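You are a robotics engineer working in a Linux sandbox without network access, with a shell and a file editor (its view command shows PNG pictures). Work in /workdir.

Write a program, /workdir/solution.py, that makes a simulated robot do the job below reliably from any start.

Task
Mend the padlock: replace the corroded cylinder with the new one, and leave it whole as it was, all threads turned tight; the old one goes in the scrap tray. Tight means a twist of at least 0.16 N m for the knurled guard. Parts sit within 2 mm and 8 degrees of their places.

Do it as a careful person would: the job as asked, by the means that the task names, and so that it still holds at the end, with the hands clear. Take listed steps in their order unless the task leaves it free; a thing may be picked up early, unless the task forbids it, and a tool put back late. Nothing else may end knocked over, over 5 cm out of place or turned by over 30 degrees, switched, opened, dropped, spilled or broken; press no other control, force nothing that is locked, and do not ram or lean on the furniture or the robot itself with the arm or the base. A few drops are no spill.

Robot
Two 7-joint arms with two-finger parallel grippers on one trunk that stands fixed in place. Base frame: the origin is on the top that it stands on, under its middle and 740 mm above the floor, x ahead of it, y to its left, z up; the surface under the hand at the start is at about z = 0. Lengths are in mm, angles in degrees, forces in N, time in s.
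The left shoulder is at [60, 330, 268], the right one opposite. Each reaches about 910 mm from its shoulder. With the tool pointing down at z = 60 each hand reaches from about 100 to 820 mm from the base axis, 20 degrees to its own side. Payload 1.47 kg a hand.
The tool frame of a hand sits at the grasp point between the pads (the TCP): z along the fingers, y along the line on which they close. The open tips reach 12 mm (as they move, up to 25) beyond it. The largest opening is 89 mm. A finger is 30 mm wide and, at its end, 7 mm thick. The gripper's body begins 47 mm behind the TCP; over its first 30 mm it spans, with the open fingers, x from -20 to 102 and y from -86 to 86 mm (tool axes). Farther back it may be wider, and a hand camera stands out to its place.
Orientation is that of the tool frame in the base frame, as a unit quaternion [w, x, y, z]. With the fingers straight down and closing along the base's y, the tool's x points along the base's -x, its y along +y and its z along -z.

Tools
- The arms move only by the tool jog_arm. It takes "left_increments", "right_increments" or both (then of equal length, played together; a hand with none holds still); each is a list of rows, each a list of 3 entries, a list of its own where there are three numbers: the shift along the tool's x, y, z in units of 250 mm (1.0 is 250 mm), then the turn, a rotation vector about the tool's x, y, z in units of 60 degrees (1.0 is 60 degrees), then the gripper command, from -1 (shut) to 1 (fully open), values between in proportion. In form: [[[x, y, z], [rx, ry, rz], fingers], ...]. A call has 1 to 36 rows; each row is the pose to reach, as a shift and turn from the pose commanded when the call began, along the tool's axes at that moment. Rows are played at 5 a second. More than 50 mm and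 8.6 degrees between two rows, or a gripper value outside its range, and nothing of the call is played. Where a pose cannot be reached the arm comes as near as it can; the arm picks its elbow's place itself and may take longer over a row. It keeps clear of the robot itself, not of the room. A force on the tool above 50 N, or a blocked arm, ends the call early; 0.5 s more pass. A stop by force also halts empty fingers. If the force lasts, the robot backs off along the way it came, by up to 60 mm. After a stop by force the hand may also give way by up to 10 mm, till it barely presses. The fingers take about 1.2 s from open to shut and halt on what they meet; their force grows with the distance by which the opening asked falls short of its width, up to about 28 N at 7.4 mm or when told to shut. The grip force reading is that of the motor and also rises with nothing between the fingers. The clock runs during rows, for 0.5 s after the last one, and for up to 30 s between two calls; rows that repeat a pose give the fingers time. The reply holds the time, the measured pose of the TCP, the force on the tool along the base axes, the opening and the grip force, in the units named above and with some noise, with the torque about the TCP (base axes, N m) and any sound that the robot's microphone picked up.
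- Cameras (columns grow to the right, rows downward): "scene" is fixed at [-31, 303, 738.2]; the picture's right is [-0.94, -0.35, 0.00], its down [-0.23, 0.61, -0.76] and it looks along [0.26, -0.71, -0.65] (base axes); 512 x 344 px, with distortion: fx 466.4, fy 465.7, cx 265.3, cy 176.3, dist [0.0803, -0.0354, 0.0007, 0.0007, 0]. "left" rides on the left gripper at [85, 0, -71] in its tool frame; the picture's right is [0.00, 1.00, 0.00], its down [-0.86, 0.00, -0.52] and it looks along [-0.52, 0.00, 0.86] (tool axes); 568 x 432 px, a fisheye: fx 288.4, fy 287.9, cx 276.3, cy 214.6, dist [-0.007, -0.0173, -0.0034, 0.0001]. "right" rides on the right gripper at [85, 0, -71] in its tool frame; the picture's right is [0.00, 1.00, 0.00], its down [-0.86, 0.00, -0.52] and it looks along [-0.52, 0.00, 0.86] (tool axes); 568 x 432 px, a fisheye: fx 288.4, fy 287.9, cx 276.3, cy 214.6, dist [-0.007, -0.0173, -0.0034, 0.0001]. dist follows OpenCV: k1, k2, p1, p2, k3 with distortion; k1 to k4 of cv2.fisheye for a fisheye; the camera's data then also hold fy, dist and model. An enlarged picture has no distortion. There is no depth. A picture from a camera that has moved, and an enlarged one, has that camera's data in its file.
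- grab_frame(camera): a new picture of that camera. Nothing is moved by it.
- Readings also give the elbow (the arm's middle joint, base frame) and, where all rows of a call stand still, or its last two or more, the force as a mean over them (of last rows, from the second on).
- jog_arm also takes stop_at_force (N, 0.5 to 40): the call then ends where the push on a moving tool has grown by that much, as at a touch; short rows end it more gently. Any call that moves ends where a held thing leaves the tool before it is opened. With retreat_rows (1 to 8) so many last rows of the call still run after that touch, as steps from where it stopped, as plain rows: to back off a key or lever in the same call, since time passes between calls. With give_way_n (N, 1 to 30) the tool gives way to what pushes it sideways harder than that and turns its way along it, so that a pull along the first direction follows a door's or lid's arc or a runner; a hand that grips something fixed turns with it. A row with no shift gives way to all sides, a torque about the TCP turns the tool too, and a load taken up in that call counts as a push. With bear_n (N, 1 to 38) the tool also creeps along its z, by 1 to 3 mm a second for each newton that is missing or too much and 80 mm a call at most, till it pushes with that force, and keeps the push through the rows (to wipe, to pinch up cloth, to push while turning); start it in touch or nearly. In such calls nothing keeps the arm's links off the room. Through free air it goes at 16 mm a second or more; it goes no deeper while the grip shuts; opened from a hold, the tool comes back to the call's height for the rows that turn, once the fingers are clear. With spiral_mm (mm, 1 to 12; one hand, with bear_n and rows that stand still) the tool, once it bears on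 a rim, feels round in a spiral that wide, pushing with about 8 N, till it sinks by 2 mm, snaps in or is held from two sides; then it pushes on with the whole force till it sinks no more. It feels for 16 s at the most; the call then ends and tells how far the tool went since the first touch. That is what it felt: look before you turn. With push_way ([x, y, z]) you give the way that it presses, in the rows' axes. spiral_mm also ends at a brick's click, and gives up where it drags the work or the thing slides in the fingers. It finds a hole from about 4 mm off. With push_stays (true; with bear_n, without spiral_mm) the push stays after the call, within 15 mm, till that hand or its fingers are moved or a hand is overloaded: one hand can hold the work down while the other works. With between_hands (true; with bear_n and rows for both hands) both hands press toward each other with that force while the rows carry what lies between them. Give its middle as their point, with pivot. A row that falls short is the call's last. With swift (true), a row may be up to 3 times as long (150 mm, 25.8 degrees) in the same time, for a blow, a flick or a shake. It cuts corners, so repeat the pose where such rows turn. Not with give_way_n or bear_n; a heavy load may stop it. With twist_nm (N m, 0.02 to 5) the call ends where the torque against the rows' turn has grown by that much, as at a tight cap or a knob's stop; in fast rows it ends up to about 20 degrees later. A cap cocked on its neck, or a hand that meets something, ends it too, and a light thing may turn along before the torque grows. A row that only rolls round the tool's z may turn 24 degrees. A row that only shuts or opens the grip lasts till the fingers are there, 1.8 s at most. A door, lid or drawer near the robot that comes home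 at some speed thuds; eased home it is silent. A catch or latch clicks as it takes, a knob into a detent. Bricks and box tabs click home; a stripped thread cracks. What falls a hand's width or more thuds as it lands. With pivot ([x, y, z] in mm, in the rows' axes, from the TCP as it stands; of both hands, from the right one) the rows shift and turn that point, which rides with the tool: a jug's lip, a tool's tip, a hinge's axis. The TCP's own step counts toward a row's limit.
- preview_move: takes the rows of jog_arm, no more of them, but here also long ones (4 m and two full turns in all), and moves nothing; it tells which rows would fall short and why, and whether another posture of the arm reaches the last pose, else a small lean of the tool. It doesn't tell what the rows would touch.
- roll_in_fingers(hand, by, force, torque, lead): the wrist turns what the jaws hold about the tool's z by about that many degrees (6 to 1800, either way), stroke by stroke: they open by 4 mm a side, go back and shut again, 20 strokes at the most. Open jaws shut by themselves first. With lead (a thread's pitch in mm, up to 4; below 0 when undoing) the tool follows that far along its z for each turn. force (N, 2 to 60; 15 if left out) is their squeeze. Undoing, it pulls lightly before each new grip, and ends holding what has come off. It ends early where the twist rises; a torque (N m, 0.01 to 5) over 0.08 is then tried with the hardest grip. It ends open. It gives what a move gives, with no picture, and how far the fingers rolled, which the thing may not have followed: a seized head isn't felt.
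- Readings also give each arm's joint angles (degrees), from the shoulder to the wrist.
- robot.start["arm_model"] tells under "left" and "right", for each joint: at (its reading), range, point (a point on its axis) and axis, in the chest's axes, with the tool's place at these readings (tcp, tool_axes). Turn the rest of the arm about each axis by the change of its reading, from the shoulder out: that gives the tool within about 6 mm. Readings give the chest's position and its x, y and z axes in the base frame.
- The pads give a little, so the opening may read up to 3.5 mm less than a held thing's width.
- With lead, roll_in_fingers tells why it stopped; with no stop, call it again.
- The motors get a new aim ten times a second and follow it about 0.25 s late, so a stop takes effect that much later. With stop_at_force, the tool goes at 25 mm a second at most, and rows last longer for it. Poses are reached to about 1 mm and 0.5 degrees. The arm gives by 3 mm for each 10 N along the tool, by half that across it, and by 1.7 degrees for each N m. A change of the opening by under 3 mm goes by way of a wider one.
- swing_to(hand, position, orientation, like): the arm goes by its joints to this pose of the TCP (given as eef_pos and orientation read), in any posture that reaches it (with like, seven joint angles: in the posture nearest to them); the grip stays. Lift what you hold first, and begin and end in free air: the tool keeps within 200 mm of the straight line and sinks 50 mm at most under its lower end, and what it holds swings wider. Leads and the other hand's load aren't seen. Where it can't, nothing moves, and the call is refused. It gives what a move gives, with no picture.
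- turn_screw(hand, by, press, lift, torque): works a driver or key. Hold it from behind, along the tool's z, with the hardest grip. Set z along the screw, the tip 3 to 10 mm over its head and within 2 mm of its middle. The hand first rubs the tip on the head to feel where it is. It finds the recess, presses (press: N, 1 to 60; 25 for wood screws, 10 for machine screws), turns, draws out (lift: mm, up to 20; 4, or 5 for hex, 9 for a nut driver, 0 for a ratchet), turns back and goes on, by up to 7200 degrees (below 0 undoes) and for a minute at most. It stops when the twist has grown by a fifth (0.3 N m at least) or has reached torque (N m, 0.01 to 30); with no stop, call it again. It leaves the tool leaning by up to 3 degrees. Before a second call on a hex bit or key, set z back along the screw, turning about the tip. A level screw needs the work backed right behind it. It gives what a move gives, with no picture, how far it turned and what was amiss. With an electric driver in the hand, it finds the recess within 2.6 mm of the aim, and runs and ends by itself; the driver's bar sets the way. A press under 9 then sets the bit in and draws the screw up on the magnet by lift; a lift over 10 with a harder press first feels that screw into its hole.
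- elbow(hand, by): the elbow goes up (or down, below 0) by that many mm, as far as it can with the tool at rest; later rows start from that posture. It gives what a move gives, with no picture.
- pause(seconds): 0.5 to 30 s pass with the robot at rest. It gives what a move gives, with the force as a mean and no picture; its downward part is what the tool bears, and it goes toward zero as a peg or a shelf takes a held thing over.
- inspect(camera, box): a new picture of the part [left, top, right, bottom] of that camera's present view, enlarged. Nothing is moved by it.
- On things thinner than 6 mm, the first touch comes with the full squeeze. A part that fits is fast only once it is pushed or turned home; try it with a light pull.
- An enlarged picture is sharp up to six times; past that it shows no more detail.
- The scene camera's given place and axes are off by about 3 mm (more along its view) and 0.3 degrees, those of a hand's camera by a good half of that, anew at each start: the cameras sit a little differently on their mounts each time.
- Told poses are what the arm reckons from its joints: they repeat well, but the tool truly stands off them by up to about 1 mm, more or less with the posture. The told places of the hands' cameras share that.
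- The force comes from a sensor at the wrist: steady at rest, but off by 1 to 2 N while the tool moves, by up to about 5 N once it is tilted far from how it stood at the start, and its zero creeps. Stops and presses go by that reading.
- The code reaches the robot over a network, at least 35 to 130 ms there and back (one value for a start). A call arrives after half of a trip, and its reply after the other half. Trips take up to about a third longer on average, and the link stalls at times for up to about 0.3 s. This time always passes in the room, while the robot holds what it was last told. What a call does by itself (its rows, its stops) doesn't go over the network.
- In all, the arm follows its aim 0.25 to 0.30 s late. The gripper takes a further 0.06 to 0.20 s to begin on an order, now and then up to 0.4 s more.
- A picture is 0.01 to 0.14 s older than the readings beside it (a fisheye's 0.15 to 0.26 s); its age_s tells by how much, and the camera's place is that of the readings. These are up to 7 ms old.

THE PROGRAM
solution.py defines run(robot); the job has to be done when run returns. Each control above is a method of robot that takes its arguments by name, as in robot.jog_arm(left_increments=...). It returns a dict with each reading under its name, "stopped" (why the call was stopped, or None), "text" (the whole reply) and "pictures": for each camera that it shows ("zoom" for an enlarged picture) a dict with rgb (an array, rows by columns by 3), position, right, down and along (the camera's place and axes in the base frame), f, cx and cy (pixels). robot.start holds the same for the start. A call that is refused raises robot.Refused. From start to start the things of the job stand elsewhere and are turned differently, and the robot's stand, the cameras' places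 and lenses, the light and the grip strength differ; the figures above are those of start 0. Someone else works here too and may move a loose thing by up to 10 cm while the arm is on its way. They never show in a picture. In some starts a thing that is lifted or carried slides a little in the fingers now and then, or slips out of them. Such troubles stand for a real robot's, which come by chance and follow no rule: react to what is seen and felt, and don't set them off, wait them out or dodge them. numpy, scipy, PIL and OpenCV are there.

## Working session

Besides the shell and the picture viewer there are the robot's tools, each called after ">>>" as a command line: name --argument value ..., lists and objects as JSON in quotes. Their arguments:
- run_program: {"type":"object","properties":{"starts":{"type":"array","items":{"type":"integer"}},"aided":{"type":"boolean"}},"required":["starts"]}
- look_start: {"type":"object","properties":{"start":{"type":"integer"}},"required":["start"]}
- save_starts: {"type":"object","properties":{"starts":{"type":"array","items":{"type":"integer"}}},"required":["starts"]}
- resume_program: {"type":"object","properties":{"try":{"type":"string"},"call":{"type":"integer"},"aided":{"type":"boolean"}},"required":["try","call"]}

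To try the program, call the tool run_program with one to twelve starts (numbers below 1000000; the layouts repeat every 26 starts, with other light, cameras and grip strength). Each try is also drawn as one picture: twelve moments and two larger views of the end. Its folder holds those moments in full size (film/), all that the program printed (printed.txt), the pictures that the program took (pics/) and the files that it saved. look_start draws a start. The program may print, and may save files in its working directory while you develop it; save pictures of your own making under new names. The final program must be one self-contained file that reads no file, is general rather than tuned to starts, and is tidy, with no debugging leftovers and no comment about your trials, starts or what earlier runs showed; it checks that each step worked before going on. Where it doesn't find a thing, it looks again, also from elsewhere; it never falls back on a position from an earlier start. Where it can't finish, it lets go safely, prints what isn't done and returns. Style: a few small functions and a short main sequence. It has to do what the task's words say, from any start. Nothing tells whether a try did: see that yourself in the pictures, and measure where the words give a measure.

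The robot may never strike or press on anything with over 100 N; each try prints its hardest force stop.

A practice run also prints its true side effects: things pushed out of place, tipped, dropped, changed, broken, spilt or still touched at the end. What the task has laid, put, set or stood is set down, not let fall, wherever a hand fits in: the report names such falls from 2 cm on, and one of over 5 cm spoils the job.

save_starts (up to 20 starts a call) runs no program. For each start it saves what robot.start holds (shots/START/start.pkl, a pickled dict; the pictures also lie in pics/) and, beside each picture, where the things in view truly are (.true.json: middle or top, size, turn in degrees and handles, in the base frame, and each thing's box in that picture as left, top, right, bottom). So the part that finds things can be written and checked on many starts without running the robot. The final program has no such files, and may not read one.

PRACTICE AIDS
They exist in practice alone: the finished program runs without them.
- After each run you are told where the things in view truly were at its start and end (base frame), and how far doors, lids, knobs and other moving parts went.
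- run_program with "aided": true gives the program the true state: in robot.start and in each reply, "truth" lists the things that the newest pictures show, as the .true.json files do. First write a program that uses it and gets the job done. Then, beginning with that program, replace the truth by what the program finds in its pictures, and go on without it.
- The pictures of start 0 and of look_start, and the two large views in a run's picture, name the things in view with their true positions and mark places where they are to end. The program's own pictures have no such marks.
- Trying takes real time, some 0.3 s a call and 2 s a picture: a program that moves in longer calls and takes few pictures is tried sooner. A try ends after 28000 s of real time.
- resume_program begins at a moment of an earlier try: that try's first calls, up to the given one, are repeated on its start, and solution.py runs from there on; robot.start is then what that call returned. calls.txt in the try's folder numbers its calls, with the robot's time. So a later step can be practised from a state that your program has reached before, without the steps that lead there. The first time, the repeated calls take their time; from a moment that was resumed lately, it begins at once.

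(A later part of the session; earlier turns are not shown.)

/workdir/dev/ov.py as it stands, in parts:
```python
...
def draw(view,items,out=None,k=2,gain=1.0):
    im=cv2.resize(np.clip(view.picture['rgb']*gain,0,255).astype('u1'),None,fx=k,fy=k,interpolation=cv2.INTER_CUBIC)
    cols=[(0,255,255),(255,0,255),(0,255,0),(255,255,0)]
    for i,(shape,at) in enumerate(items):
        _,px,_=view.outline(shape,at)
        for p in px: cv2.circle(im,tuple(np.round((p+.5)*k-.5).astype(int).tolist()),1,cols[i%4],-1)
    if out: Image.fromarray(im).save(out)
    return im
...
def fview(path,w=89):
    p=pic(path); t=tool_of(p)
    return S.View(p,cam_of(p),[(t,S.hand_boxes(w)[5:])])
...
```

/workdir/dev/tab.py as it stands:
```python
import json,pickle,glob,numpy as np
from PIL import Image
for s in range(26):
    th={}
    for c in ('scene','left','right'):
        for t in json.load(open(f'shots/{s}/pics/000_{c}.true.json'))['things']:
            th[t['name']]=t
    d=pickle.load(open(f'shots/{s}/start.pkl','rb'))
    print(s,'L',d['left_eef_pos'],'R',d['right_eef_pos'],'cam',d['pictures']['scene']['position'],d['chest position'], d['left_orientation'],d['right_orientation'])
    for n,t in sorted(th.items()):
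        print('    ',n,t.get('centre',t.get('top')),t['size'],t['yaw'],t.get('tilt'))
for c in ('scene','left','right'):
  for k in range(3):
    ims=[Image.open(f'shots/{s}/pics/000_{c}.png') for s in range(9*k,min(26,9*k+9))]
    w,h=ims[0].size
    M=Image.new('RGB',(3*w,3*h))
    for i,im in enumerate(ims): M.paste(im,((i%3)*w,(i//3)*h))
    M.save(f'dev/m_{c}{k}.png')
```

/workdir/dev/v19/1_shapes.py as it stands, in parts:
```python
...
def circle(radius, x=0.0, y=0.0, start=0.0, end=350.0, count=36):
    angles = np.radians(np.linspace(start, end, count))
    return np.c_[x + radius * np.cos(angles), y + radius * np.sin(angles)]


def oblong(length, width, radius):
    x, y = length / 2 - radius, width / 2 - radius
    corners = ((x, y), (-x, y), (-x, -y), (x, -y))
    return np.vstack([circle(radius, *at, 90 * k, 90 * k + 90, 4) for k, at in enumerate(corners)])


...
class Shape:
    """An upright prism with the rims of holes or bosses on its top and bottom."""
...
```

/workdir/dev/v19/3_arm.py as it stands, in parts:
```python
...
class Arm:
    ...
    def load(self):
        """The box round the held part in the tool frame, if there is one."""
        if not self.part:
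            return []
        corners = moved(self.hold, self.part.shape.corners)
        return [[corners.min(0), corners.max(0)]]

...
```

```bash
cd /workdir && cat dev/z.py; sed -n 1,16p runs/023_start32/log.txt | cut -c1-200; ls runs/023_start32/pics | tail -12; cat dev/ov.py
```

```text
"""usage: z.py run t0 t1 [pattern] -> montage of zooms with fits, a.png"""
from reg import *
run,t0,t1=sys.argv[1],int(sys.argv[2]),int(sys.argv[3]); pat=sys.argv[4] if len(sys.argv)>4 else ''
ims=[]
for name,l,view,t in zooms(run):
    if t0<=int(l.split()[0])<=t1 and re.search(pat,l) and 'camera' not in l:
        at=poses(l)[0]
        if ' hold ' in l: at=t@at
        shape=S.BODY if ' body ' in l else part_of(l).shape
        g=min(2.5,130/np.median(view.picture['rgb']))
        im=draw(view,[(shape,at)] if not os.environ.get('RAW') else [],k=1,gain=g)
        im=cv2.resize(im,(400,400)); cv2.putText(im,name+' '+' '.join(l.split()[:2]),(4,16),0,0.5,(255,255,255),1)
        ims.append(im)
n=4; ims+=[np.zeros((400,400,3),'u1')]*(-len(ims)%n)
Image.fromarray(np.vstack([np.hstack(ims[i:i+n]) for i in range(0,len(ims),n)])).save('/workdir/dev/a.png')
8 camera [ 2.4  2.7 -1.9] 0.99
25 see weather cover [ 197.3 -359.7  108.8][  0.1  -0.1 -90. ] 0.99 251 flipped 0.62 343
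45 see weather cover [ 198.1 -359.9  109.6][ -0.6   0.6 -89.9] 0.95 251 flipped 0.62 343
52 grasp weather cover [ 198.5 -359.8  122.8][-0.2  0.2 -0.2]v 64.0 64.0 [ 0.3 -0.3  0.6] 27.8
57 hold weather cover [-0.8  0.2 13.6][ 0.5  0.2 90. ]v change [ 0.2 -0.5 -0.5][ 0.2 -0.  -0.2] 0.93 64.0
57 option 397 -9.93 [ 35.8 -83.1  30.7][-0.4  0.3 95.6]v [248.1  95.6  30.7  -0.    0.4] 174.29 False
57 option 397 -9.57 [  35.7 -107.1   30.7][-0.4  0.3 96.2]v [224.2  96.2  30.7  -0.    0.4] 150.46 False
57 option 397 -8.93 [ 35.2 -83.5  30.7][ -0.5   0.2 140.6]v [247.7  95.8  30.7  44.8   0.4] 173.35 False
57 option 397 -8.93 [ 36.5 -83.2  30.7][-0.2  0.4 50.6]v [247.9  95.4  30.7 -44.9   0.4] 173.57 False
57 option 397 -8.71 [ 59.8 -83.1  30.7][-0.3  0.3 90. ]v [246.9  90.   30.7  -0.    0.4] 173.12 True
73 hold weather cover [-0.4  0.2 13.5][ 0.4  0.1 89.8]v change [0.1 0.4 0.1][-0.2  0.   0.2] 0.74 64.0
79 hold weather cover [-0.2  0.1 13. ][-3.  -3.4 90. ]v change [-0.1  0.3  0.5][-4.4  0.  -0.2] 0.72 64.0
79 set down weather cover [ 60.  -83.7  17.7][-4.7  0.2 -0.2] True -0.92
101 see knurled guard [ 197.4 -359.8  111.5][  0.4  -0.5 -90. ] 0.86 170 flipped 0.56 206
110 stroke 0.33 [ 197.7 -360.1  130. ][-0.1  0.2 40.2]v [ 0.1 -0.1 -0. ] [ 2.1 -1.1  2.1] -0.03 33.6 True
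119 stroke 0.67 [ 198.  -360.   130.5][-0.2 -0.1 39.8]v [ 0.2 -0.   0.1] [ 2.8 -2.1 -0.1] -0.03 33.9 True
675_zoom.json
675_zoom.png
681_right.json
681_right.png
685_right.json
685_right.png
689_right.json
689_right.png
694_zoom.json
694_zoom.png
699_zoom.json
699_zoom.png
import sys, json, numpy as np, cv2
sys.path.insert(0,'/workdir')
from PIL import Image
import solution as S
def pic(path):
    d=json.load(open(path.replace('.png','.json')))
    d={k:(np.array(v) if isinstance(v,list) else v) for k,v in d.items()}
    d['rgb']=np.array(Image.open(path).convert('RGB'))
    return d
def draw(view,items,out=None,k=2,gain=1.0):
    im=cv2.resize(np.clip(view.picture['rgb']*gain,0,255).astype('u1'),None,fx=k,fy=k,interpolation=cv2.INTER_CUBIC)
    cols=[(0,255,255),(255,0,255),(0,255,0),(255,255,0)]
    for i,(shape,at) in enumerate(items):
        _,px,_=view.outline(shape,at)
        for p in px: cv2.circle(im,tuple(np.round((p+.5)*k-.5).astype(int).tolist()),1,cols[i%4],-1)
    if out: Image.fromarray(im).save(out)
    return im
def tool_of(p):
    m=np.eye(4); m[:3,0]=-p['down']; m[:3,1]=p['right']; m[:3,2]=p['along']; m[:3,3]=p['position']
    u,_,vt=np.linalg.svd(m[:3,:3]); m[:3,:3]=u@vt
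    return m@np.linalg.inv(S.pose((85,0,-71),(0,-31.2,0)))
def cam_of(p):
    m=np.eye(4); m[:3,:3]=np.c_[p['right'],p['down'],p['along']]; m[:3,3]=p['position']; return m
def fview(path,w=89):
    p=pic(path); t=tool_of(p)
    return S.View(p,cam_of(p),[(t,S.hand_boxes(w)[5:])])
def benchmap(b,out,k=4):
    im=np.zeros(b.free.shape+(3,),'u1'); im[b.free]=(60,140,80)
    im[b.leaflet>0]=(200,200,200)
    im[(b.votes['yellow']>0)&~b.free]=(230,200,0); im[(b.votes['red']>0)&~b.free]=(220,0,0)
    im=cv2.resize(im[::-1,::-1],None,fx=k,fy=k,interpolation=cv2.INTER_NEAREST)
    if out: Image.fromarray(im).save(out)
    return im
```

```bash
cd /workdir/dev && cat reg.py && RAW=1 python3 z.py 023_start32 0 730 "weather cover" && cp a.png b.png && python3 z.py 023_start32 0 730 "weather cover"
```

```text
from ov import *
import glob,re,pickle,os
np.set_printoptions(suppress=True,precision=1,linewidth=200)
PARTS={p.name:p for p in (S.COVER,S.GUARD,S.OLD,S.NEW,S.TRAY)}
def poses(line):
    out=[]
    for a,b,v in re.findall(r'\[([^\]]*)\]\[([^\]]*)\](v?)',line):
        m=S.pose(np.array(a.split(),float),np.array(b.split(),float))
        out.append(m@S.about('x',-180) if v else m)
    return out
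M=S.pose((85,0,-71),(0,-31.13,0))@S.about('z',90)
def zooms(run):
    """(file, line, view, tool) for each zoom of a run"""
    s=int(run.split('start')[1])
    c0=cam_of(pic(f'/workdir/runs/{run}/pics/000_right.png'))
    d=pickle.load(open(f'/workdir/shots/{s%26}/start.pkl','rb'))
    err=c0[:3,3]-(np.array(d['right_eef_pos'])+[-85,0,71]) if s<26 else np.zeros(3)
    lines=[l for l in open(f'/workdir/runs/{run}/log.txt') if re.match(r'\d+ (camera|see|hold|body) ',l)]
    fs=sorted(glob.glob(f'/workdir/runs/{run}/pics/*zoom.png'))
    assert len(fs)==len(lines),(len(fs),len(lines))
    off=np.array(re.search(r'\[([^\]]*)\]',lines[0]).group(1).split(),float)
    for f,l in zip(fs,lines):
        p=pic(f); p['position']=p['position']-err; t=cam_of(p)@S.inv(M)
        w=float(l.split()[-1]) if ' hold ' in l else 89
        yield os.path.basename(f)[:-9],l,S.View(p,t@S.pose(off)@M,[(t,S.hand_boxes(w)[5:])]),t
def part_of(l): return [p for n,p in PARTS.items() if n in l][0]
```

View /workdir/dev/b.png

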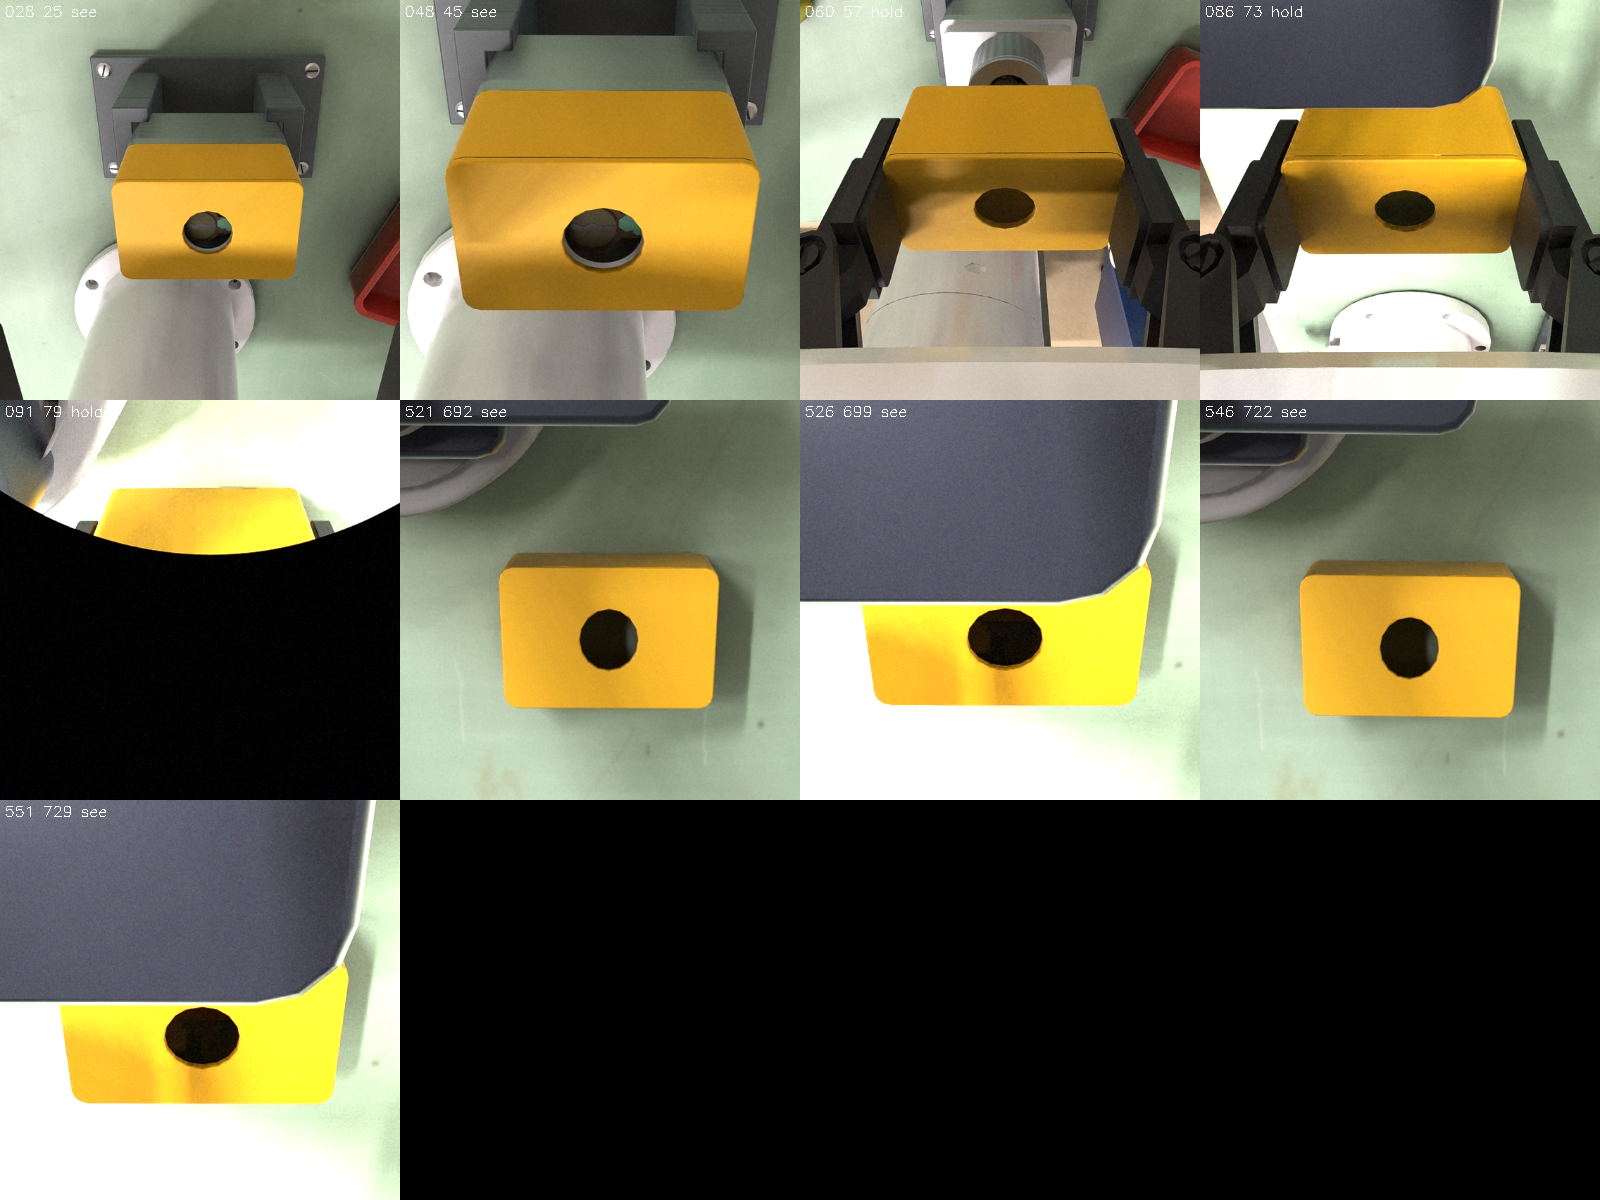

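View /workdir/runs/023_start32/film.png

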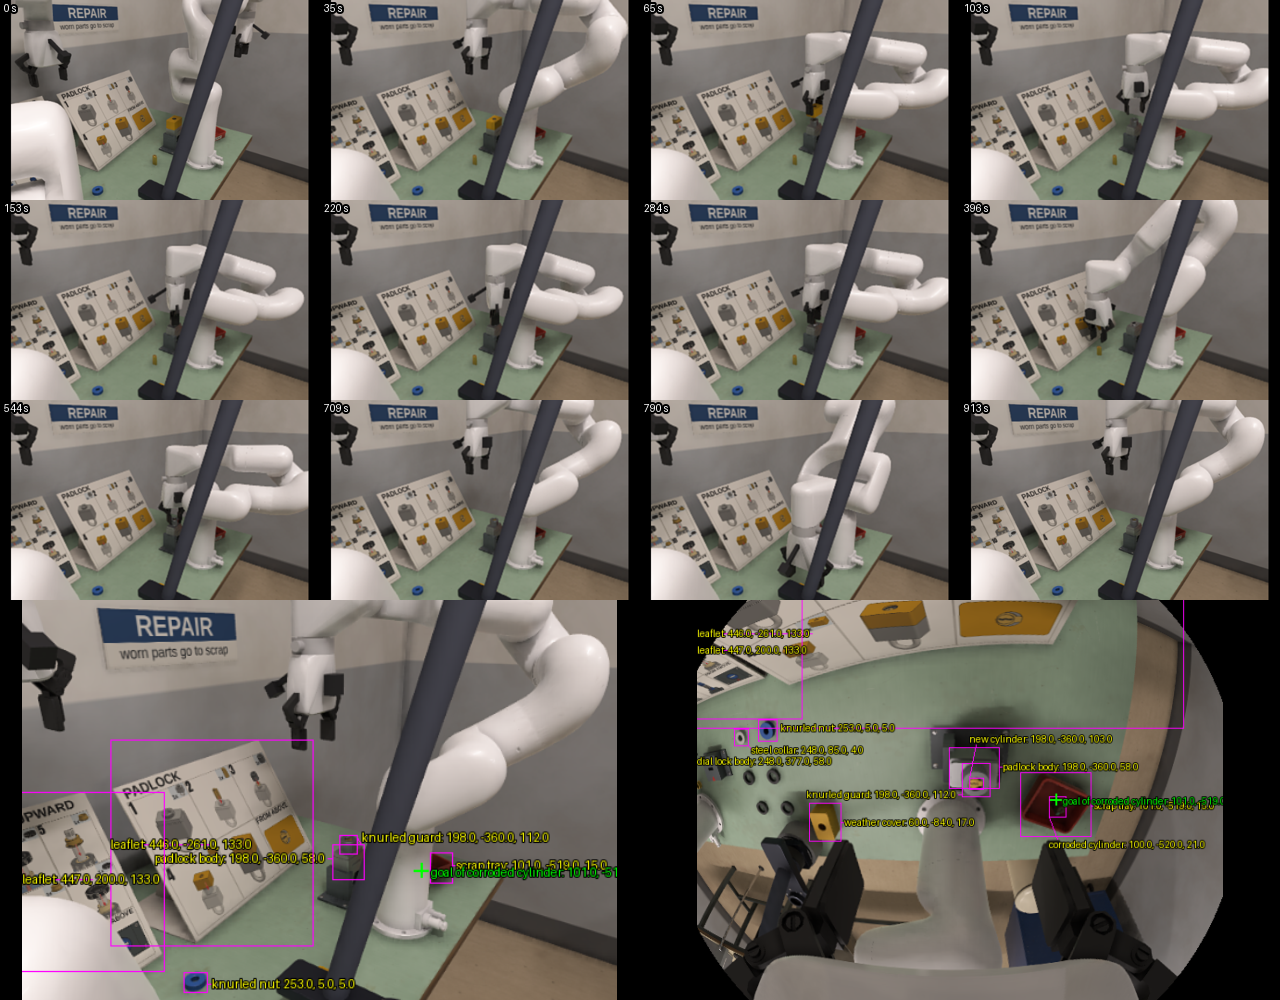

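```bash
cd /workdir && grep -h "set down" runs/02[03]_*/log.txt | grep -v corroded | awk '{$1="";print}' | cut -c1-70 | sort | head -80
```

```text
 set down knurled guard [ 131. -540.4 12.1][ -0.2 0.1 -117.1] True 0.5
 set down knurled guard [ 252. -516.3 11.9][ 0.3 -0. -132.4] True 0.32
 set down knurled guard [ 252.1 -107.5 12.5][ 0.2 -0.2 -41. ] True 0.8
 set down knurled guard [ 252.2 -539.9 12.3][ 0.2 -0.4 -137. ] True 0.
 set down knurled guard [ 252.3 -516.7 12.3][ 0.1 0.1 -133.7] True 0.7
 set down knurled guard [ 252.3 -540.5 12.2][ 0.4 -0.4 -136.5] True 0.
 set down knurled guard [ 299.8 -299.8 12.3][ 0.3 0.1 -127.7] True 0.7
 set down knurled guard [ 299.8 -371.8 11.4][ 1. -1.1 169.8] True -0.4
 set down knurled guard [ 299.8 -396.5 12.4][ -0.2 0.1 -104.2] True 0.
 set down knurled guard [ 300. -132.1 12. ][ 0.6 -0.2 -50.7] True 0.31
 set down knurled guard [ 300.2 -467.6 12.3][ 0.7 0.2 -119.1] True 0.6
 set down knurled guard [ 300.5 -468.1 12.5][ 0.4 -1. -119.8] True 0.7
 set down knurled guard [ 300.6 -371.6 16.1][-61.9 -88. -97.2] True -0
 set down knurled guard [ 36.3 -565.1 12.1][ 0.2 1. 175.5] True 0.44
 set down knurled guard [ 60.8 -564.6 12.4][ -0.4 0. 179.8] True 0.86
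 set down knurled guard [ 83.7 -106.2 12.8][ 0.7 -0.3 -5.7] True 1.12
 set down knurled guard [ 84.1 -107. 12.5][-0.8 0.3 -6.5] True 0.76
 set down knurled guard [ 84.3 -107.2 12.9][ 1.3 -0.2 -6.1] True 1.04
 set down knurled guard [ 84.5 -540.2 12.3][ 0.1 -0.4 -173.7] True 0.7
 set down knurled guard [131.8 12.6 12.2][ 0.3 -0.5 -13.2] True 0.55
 set down knurled guard [204.4 -82.9 12.6][ 0.6 -0.3 -29.8] True 0.95
 set down knurled guard [251.6 -83.6 12.3][ 1. -0.2 -38. ] True 0.48
 set down knurled guard [275.6 -60.1 12.8][ 0.8 -0.4 -38.8] True 1.0
 set down knurled guard [276.3 -83.8 12.3][ 0.3 -0.4 -41.9] True 0.69
 set down knurled guard [300.2 -84.5 12.4][ 0.7 -0.4 -45.8] True 0.69
 set down knurled guard [348.4 -11.7 11.9][ 0.2 -0.2 -42.2] True 0.34
 set down new cylinder [ 107.8 -107.9 17.2][-0.6 -0.3 8.6] True 0.14
 set down new cylinder [ 108.3 -107.8 15.5][ 1.1 -1.4 76.8] True -1.75
 set down new cylinder [ 179.7 -107.6 17.1][ 0.2 0.3 -73.1] True 0.07
 set down new cylinder [ 180.4 -155.7 17.2][ 0.2 0.2 10.6] True 0.14
 set down new cylinder [ 204. -156.2 17.4][ 0.3 0.4 -63.5] True 0.29
 set down new cylinder [ 204.1 -155.9 16.7][ -0.1 -0.1 -40.5] True -0.
 set down new cylinder [ 227.6 -155.2 17.2][ 0.2 -0. -44.5] True 0.16
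 set down new cylinder [ 227.6 -203.9 17.8][-0.2 0.4 14.5] True 0.72
 set down new cylinder [ 228.1 -155. 17.6][ -2.5 -1.7 -66.3] True 0.09
 set down new cylinder [ 228.6 -156.2 17.4][-0. -0. 22.] True 0.38
 set down new cylinder [ 228.9 -180. 17.6][ 0.3 -0.3 18.4] True 0.49
 set down new cylinder [ 251.9 -227.7 17.7][ 0.3 -0.2 -84.3] True 0.64
 set down new cylinder [ 252.1 -203.8 17.3][ 0.2 0.2 55.6] True 0.28
 set down new cylinder [ 275.7 -275.8 16.8][ 0.4 -0.4 -31.9] True -0.2
 set down new cylinder [ 276.4 -564.6 17.6][ 0.1 0.2 111. ] True 0.59
 set down new cylinder [ 276.8 -227.6 17.2][ 0.3 0.7 -177.4] True 0.16
 set down new cylinder [ 300.6 -372.4 17.3][-0.2 0.5 -9.9] True 0.23
 set down weather cover [ 107.9 -107.9 17.1][ 0.2 -0.2 -12.2] True -0.
 set down weather cover [ 132.4 -107.1 17.6][ 0.6 -0.4 -17.8] True 0.2
 set down weather cover [ 156.2 -108. 17.5][ -0.1 -0.7 -22.9] True 0.1
 set down weather cover [ 156.3 -131.5 17. ][ 0.2 0.4 -26. ] True -0.2
 set down weather cover [ 203.9 -563.9 17.7][ -0.5 0.3 -148.5] True 0.
 set down weather cover [ 204.5 -155.9 17.2][ 0.1 0.2 -84.3] True 0.08
 set down weather cover [ 204.5 -156.1 17.3][ -0.3 0. -39.5] True 0.17
 set down weather cover [ 204.7 -155.8 17.2][ 0.5 0.1 -39.7] True -0.1
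 set down weather cover [ 204.9 -155.3 17.5][ -0.1 0.3 -39.8] True 0.2
 set down weather cover [ 275.9 -276.3 16.9][ -0. 0. -31.1] True -0.08
 set down weather cover [ 300.2 -444.5 17.4][ 0.3 -0.6 -115.4] True 0.
 set down weather cover [ 300.5 -250.9 17.8][ -2.1 1.9 -72.4] True -0.
 set down weather cover [ 300.8 -252. 17.3][ 0.6 -0.2 -72.2] True 0.04
 set down weather cover [ 300.8 -420.1 16.7][ 0.1 0. -110.5] True -0.3
 set down weather cover [ 35.8 -564.4 17.1][ 0.5 -0.2 174.3] True -0.0
 set down weather cover [ 36. -564. 17.4][ 0.3 -0.3 173.9] True 0.23
 set down weather cover [ 36. -564.5 16.7][ -0.1 -0.4 174.2] True -0.3
 set down weather cover [ 59.8 -107.3 17.2][-0.2 0. -0.7] True 0.08
 set down weather cover [ 60. -83.7 17.7][-4.7 0.2 -0.2] True -0.92
 set down weather cover [ 60.6 -564.1 17. ][ -0. -0.2 -179.3] True -0.
 set down weather cover [ 84. -564.5 16.9][ 0.1 0. -174. ] True -0.11
 set down weather cover [227.6 -60. 16.3][ -0.2 0.1 -31.4] True -0.81
 set down weather cover [227.9 -84. 17.2][ 0.2 -0.1 -33.5] True 0.06
 set down weather cover [299.8 -84.1 17.3][ 0.2 -0.1 -44.2] True 0.2
 set down weather cover [300.6 12.1 17.2][ 0.2 -0. -34.9] True 0.17
```

```bash
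cd /workdir && grep -n -i "mast\|solids" dev/v17/*.py dev/v16/* 2>/dev/null | head; ls runs/023_start32/pics | sed -n 1,40p | tr '\n' ' '; cat runs/023_start32/pics/000_scene.json; echo; cat dev/mont.py; cat dev/ortho.py
```

```text
dev/v17/4_bench.py:94:    def set_obstacles(self, solids, spared=False):
dev/v17/4_bench.py:95:        """Points on all that the hand must not meet: the solids, and the cells not spared."""
dev/v17/4_bench.py:99:        self.obstacles = np.vstack([tops, tops[tops[:, 2] == 36] - [0, 0, 18], *solids])
dev/v17/5_moves.py:22:        solids = [block(pose(SHOULDER), 70, 70, 330), block(pose(SHOULDER), 100, 100, 20),
dev/v17/5_moves.py:25:            solids += [block(self.body, *size) for size in BODY_BLOCKS]
dev/v17/5_moves.py:26:            solids += [moved(self.seat(part), part.shape.corners) for part in self.mounted]
dev/v17/5_moves.py:27:        self.bench.set_obstacles(solids, spared)
dev/v16/4_bench.py:87:    def set_obstacles(self, solids, spared=False):
dev/v16/4_bench.py:88:        """Points on all that the hand must not meet: the solids, and the cells not spared."""
dev/v16/4_bench.py:92:        self.obstacles = np.vstack([tops, tops[tops[:, 2] == 36] - [0, 0, 18], *solids])
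000_left.json 000_left.png 000_right.json 000_right.png 000_scene.json 000_scene.png 001_right.json 001_right.png 009_zoom.json 009_zoom.png 014_right.json 014_right.png 019_right.json 019_right.png 023_right.json 023_right.png 028_zoom.json 028_zoom.png 033_right.json 033_right.png 038_right.json 038_right.png 042_right.json 042_right.png 048_zoom.json 048_zoom.png 060_zoom.json 060_zoom.png 086_zoom.json 086_zoom.png 091_zoom.json 091_zoom.png 098_right.json 098_right.png 103_right.json 103_right.png 107_right.json 107_right.png 113_zoom.json 113_zoom.png {"position": [-254.6, 393.4, 532.8], "right": [-0.8353, -0.5498, 0.0], "down": [-0.1971, 0.2994, -0.9336], "along": [0.5133, -0.7798, -0.3584], "f": 410.1, "cx": 265.3, "cy": 176.3, "fy": 409.5, "dist": [0.0803, -0.0354, 0.0007, 0.0007, 0], "model": "radial", "age_s": 0.032}
import sys
from PIL import Image
out=sys.argv[1]; cols=int(sys.argv[2]); size=int(sys.argv[3])
ims=[Image.open(f).convert('RGB') for f in sys.argv[4:]]
ims=[im.resize((size,int(im.size[1]*size/im.size[0])),Image.LANCZOS) if im.size[0]!=size else im for im in ims]
h=max(im.size[1] for im in ims)
M=Image.new('RGB',(cols*size,h*((len(ims)+cols-1)//cols)))
for i,im in enumerate(ims): M.paste(im,((i%cols)*size,(i//cols)*h))
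M.save(out)
import json,cv2,numpy as np,sys
def ortho(f,c,z,half=20,ppm=12,shift=(0,0,0)):
    cam=json.load(open(f.replace('.png','.json'))); im=cv2.imread(f)
    g=np.arange(-half*ppm,half*ppm)/ppm
    P=np.stack([c[0]-g[:,None]+0*g,c[1]-g+0*g[:,None],np.full((len(g),)*2,z)],-1)-cam['position']-shift
    u=cam['f']*(P@cam['right'])/(P@cam['along'])+cam['cx']; v=cam['f']*(P@cam['down'])/(P@cam['along'])+cam['cy']
    o=cv2.remap(im,u.astype('f4'),v.astype('f4'),cv2.INTER_CUBIC)
    for k in range(0,len(g),5*ppm):
        o[k,::4]=(0,0,255); o[::4,k]=(0,0,255)
    return o
if __name__=='__main__':
    a=ortho('runs/008_start6/pics/087_zoom.png',(198,-360),108)
    b=ortho('runs/006_start6/pics/034_zoom.png',(198,-360),123)
    c=ortho('runs/008_start6/pics/063_zoom.png',(198,-360),120)
    d=ortho('runs/006_start6/pics/034_zoom.png',(198,-360),100,40,6)
    e=ortho('runs/006_start6/pics/006_zoom.png',(198,-360),126,40,6)
    f=ortho('runs/010_start8/pics/006_zoom.png',(250,-301),34)
    cv2.imwrite('dev/a.png',np.vstack([np.hstack([a,b,c]),np.hstack([d,e,f])]))
```

```bash
cd /workdir && grep -n -A1 "solids = " dev/v17/5_moves.py; python3 - <<'E'
import json,glob
for r in sorted(glob.glob('runs/023_*')):
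    d=json.load(open(r+'/pics/000_scene.json')); print(r,d['position'])
E
python3 dev/mont.py dev/a.png 3 520 runs/023_start32/pics/000_scene.png runs/023_start32/pics/000_left.png runs/023_start32/pics/023_right.png runs/023_start5/pics/000_scene.png runs/023_start5/pics/000_left.png runs/023_start5/pics/023_right.png runs/023_start20/pics/000_scene.png runs/023_start20/pics/000_left.png runs/023_start20/pics/023_right.png
```

```text
22:        solids = [block(pose(SHOULDER), 70, 70, 330), block(pose(SHOULDER), 100, 100, 20),
23-                  block(pose(POLE), 110, 110, 450)]
runs/023_start12 [-23.7, 314.6, 658.0]
runs/023_start18 [-269.1, -878.3, 882.1]
runs/023_start20 [-189.3, 338.1, 559.9]
runs/023_start21 [-228.8, -1137.7, 520.1]
runs/023_start22 [-456.8, -1212.4, 939.1]
runs/023_start23 [-436.2, 505.7, 941.9]
runs/023_start25 [-300.3, -926.2, 774.5]
runs/023_start26 [-197.0, 239.6, 845.2]
runs/023_start29 [-238.2, 326.9, 537.0]
runs/023_start32 [-254.6, 393.4, 532.8]
runs/023_start41 [-326.2, -1336.7, 898.4]
runs/023_start5 [-97.3, 375.9, 651.2]
```

View /workdir/dev/a.png

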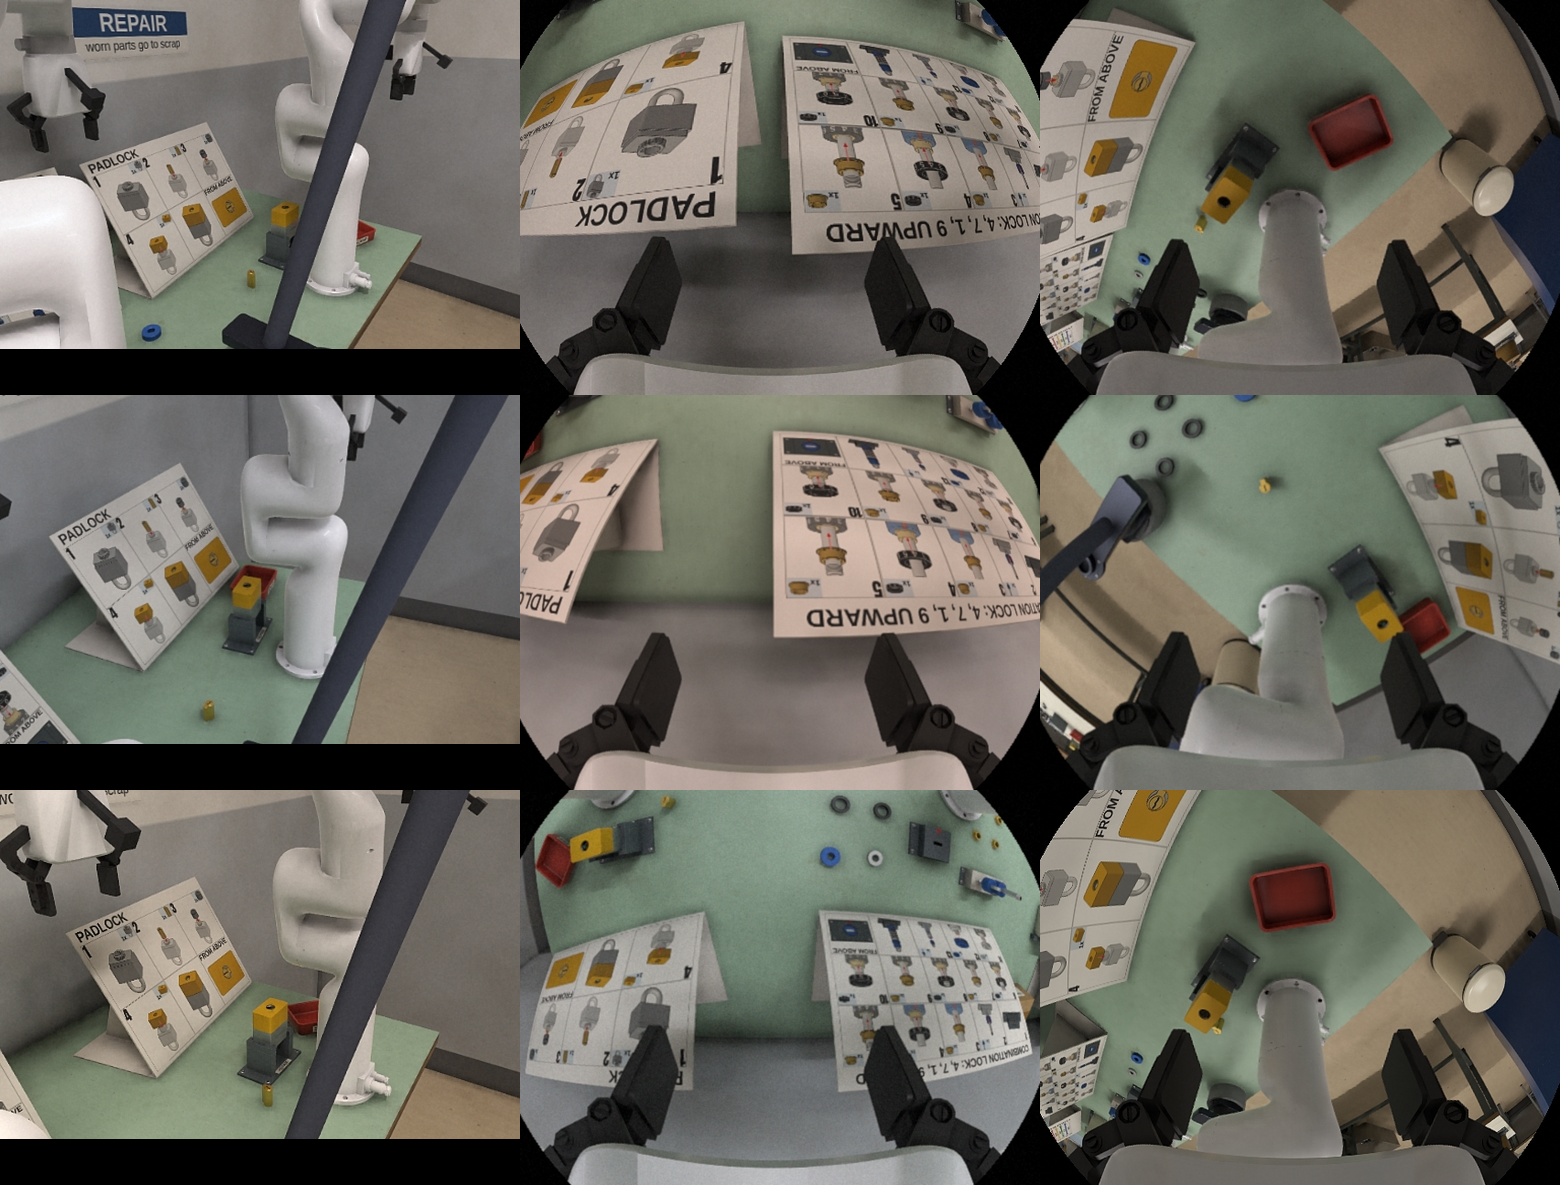

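```bash
cd /workdir && grep -n "POLE" dev/v17/*.py; grep -n "" runs/023_start32/calls.txt | sed -n 62,92p | cut -c1-170
```

```text
dev/v17/1_shapes.py:18:POLE = np.array([-25.0, 0.0, 0.0])
dev/v17/5_moves.py:23:                  block(pose(POLE), 110, 110, 450)]
62:62 65.9 s preview_move
63:63 66.0 s preview_move
64:64 66.0 s preview_move
65:65 66.1 s preview_move
66:66 66.2 s preview_move
67:67 66.3 s preview_move
68:68 66.4 s preview_move
69:69 66.4 s preview_move
70:70 66.5 s preview_move
71:71 66.6 s preview_move
72:72 71.2 s jog_arm
73:73 72.4 s jog_arm
74:74 73.4 s pause
75:75 73.5 s inspect
76:76 75.8 s jog_arm
77:77 78.2 s jog_arm
78:78 79.2 s pause
79:79 79.2 s inspect
80:80 80.7 s jog_arm
81:81 81.7 s jog_arm
82:82 81.8 s preview_move
83:83 85.4 s jog_arm
84:84 86.4 s pause
85:85 86.5 s grab_frame
86:86 86.5 s preview_move
87:87 89.5 s jog_arm
88:88 90.6 s pause
89:89 90.7 s grab_frame
90:90 90.7 s preview_move
91:91 93.7 s jog_arm
92:92 94.8 s pause
```

```bash
cd /workdir/dev && cat > t18.py <<'E'
from ov import *
import glob
fs=['../runs/023_start5/pics/023_right.png','../runs/023_start32/pics/521_zoom.png','../runs/023_start32/pics/014_right.png','../runs/023_start32/pics/526_zoom.png']
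ims=[]
plate=S.Shape(S.oblong(150,64,8)+[5,0],105,120); foot=S.Shape(S.circle(50,20,0),0,100)
for f in fs:
    v=fview(f); v.screens.clear()
    im=draw(v,[(plate,np.eye(4)),(foot,np.eye(4))],k=2,gain=1.4)
    ims.append(cv2.resize(im,(800,int(800*im.shape[0]/im.shape[1])))[:608])
    print(v.eye)
Image.fromarray(np.vstack([np.hstack(ims[:2]),np.hstack(ims[2:])])).save('a.png')
E
python3 t18.py
```

```text
[ 243.9 -113.1  402.2]
[ 57.7 -26.4 350.9]
[ 242.2 -113.8  400.7]
[ 58.8  -0.3 151. ]
```

View /workdir/dev/a.png

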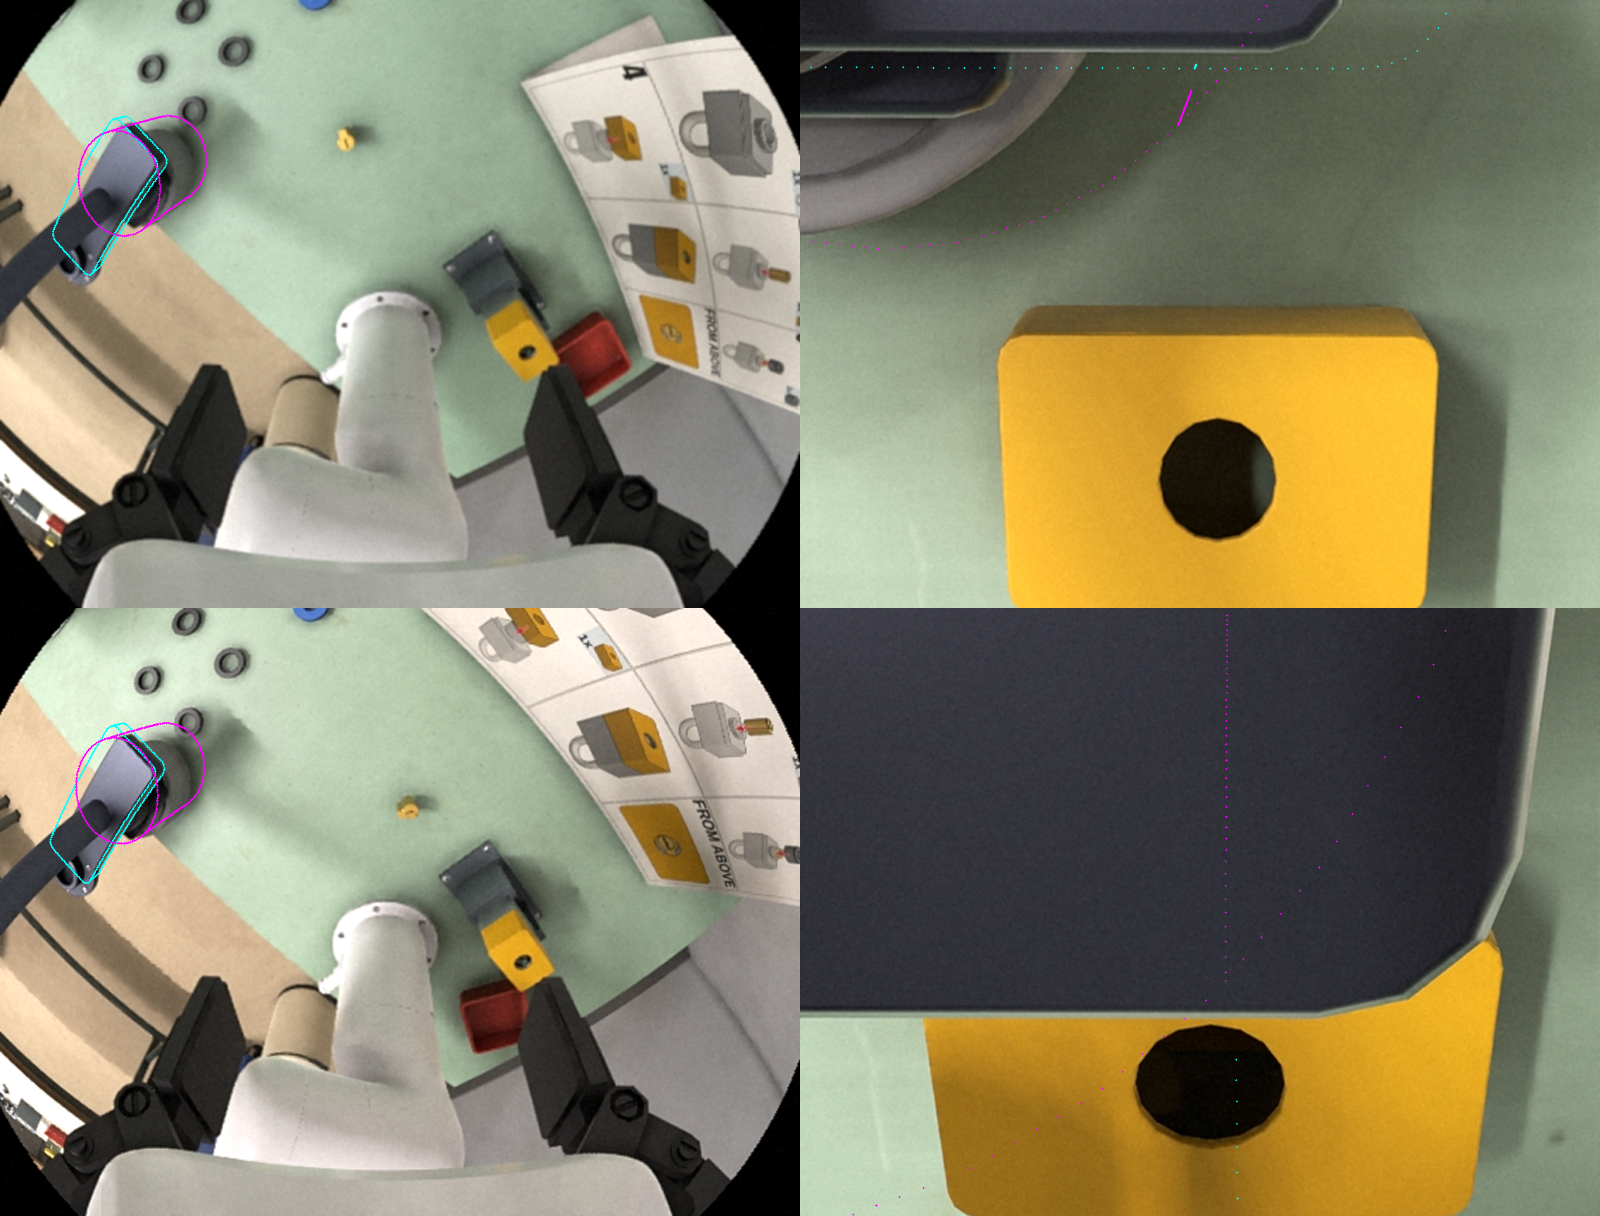

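```bash
cd /workdir/dev && cat t6.py; python3 tab.py 2>/dev/null | head -40; grep -n "option\|grasp\|TROUBLE" ../runs/020_start11/log.txt | cut -c1-170 | sed -n 1,60p
```

```text
from ov import *
import glob,sys
np.set_printoptions(suppress=True,precision=1)
class R: start={'right_orientation':[0,1,0,0],'right_eef_pos':[0,0,0],'right_ft_force':[0,0,0],'right_ft_torque':[0,0,0],'right_grip_width':89,'stopped':None,'time_s':0}
R.grab_frame=staticmethod(lambda camera:{'pictures':{'right':None}})
def job(run,ks,body):
    fs=sorted(glob.glob(f'/workdir/runs/{run}/pics/*right.png'))
    j=S.Job(R); j.body=body; j.mounted=[]
    j.bench=S.Bench([fview(fs[k]) for k in ks],j.body)
    return j
def table(j,part,at,n=12,key=None):
    b=j.bench
    j.map_obstacles(b.taken_by(part,at))
    rows=[]
    for c,t in S.grips(part,at):
        pts=S.moved(np.linalg.inv(t),b.obstacles); bx=S.hand_boxes(40)[:,:,None]
        g=np.sqrt((np.maximum(np.maximum(bx[:,0]-pts,pts-bx[:,1]),0)**2).sum(2)); k=np.unravel_index(g.argmin(),g.shape)
        rows.append((round(min(b.clearance(S.up(z)@t,40) for z in (0,25)),1),round(c,1),S.polar(t),round(S.wrist_room(t)),int(k[0]),b.obstacles[k[1]],round(S.strain(j,t,40),1)))
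    for r in sorted(rows,key=key)[:n]: print(*r)
if __name__=='__main__':
    fs=sorted(glob.glob('/workdir/runs/016_start11/pics/*right.png'))
    print([(k,f[-13:-10]) for k,f in enumerate(fs)])
4:56 grasp weather cover [ 198.5 -259.9  122.6][ 0.  -0.2 -0.3]v 64.0 64.0 [-0.4  0.2  0.5] 27.1
6:61 option 394 -16.4 [228.4 -83.3  30.2][-0.1  0.1 55.7]v [298.7  55.7  30.2  -0.    0.1] 223.49 True
29:232 option 376 -13.59 [ 300.2 -300.    28.9][  0.4   1.2 -37.9]v [242.    7.1  28.9 -45.    1.3] 170.17 True
33:269 option 2 0 [ 255.3 -435.5  280. ][ -0.    0.  -28.4]v [222.  -28.4 280.    0.   -0. ] 297.31 True
36:287 grasp corroded cylinder [ 199.3 -259.8  137.9][-0.2  0.5 -0.1]v 19.8 19.96 [-0.1 -0.2 -0.1] 27.7
38:292 option 47 0.0 [ 256.2 -433.4   56.4][  0.2   1.  -27.8]v [221.8 -27.8  56.4  -0.    1. ] 154.62 True
45:324 option 2 0 [ 155.8 -154.4  280. ][-0.  -0.  61.4]v [200.   61.4 280.    0.   -0. ] 287.15 True
47:330 option 20 22.26 [ 103.9 -228.6   31.3][-28.8 -38.5 -69.5]v [ 110.5   66.6   31.3 -140.2  -45. ] 213.96 True
49:348 grasp new cylinder [ 103.5 -228.    31.3][-28.9 -38.5 -69.5]v 19.8 19.97 [ 0.  -0.1  0.1] 28.0
51:350 option 243 -9.91 [  95.9 -105.4   36.5][ -4.3 -40.1 -11.7]v [227.4  80.9  36.5 -93.1 -40.2] 215.91 True
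55:386 option 2 0 [ 106.4 -106.1  280. ][-0.  -0.  78.3]v [228.6  78.3 280.    0.   -0. ] 300.62 True
57:395 option 182 2.2 [ 106.5 -107.    40.9][  0.    0.1 167.3]v [227.8  78.2  40.9  89.1   0. ] 153.26 True
59:411 grasp new cylinder [ 107.  -107.    39.9][ -0.   -0.5 167.3]v 19.8 19.96 [-0.3  0.1  0.3] 28.0
67:461 option 2 0 [ 302.4 -300.4  280. ][-0. -0.  7.]v [244.2   7.  280.    0.   -0. ] 308.84 True
69:466 option 10 7.06 [ 300.4 -300.   141.3][-0.  -0.   7.1]v [242.3   7.1 141.3   0.   -0. ] 205.19 True
71:472 option 63 0.0 [ 300.3 -299.8   29.5][  0.1  -0.1 -37.3]v [242.2   7.2  29.5 -44.5  -0.1] 165.71 True
73:482 grasp knurled guard [ 299.8 -299.9   29.2][  0.2  -0.5 -37.4]v 33.9 33.67 [ 0.1 -0.   0.1] 27.7
97:690 option 2 0 [ 206.  -114.9  280. ][-0.  -0.  55.8]v [260.   55.8 280.    0.   -0. ] 317.71 True
99:700 option 56 0.0 [227.8 -83.   30. ][ 0.  -0.1 56.5]v [298.6  55.8  30.    0.7  -0.1] 222.4 True
101:714 grasp weather cover [227.8 -84.   29.6][-0.1 -0.2 56.7]v 64.0 64.0 [-0.1  0.   0.5] 27.1
```

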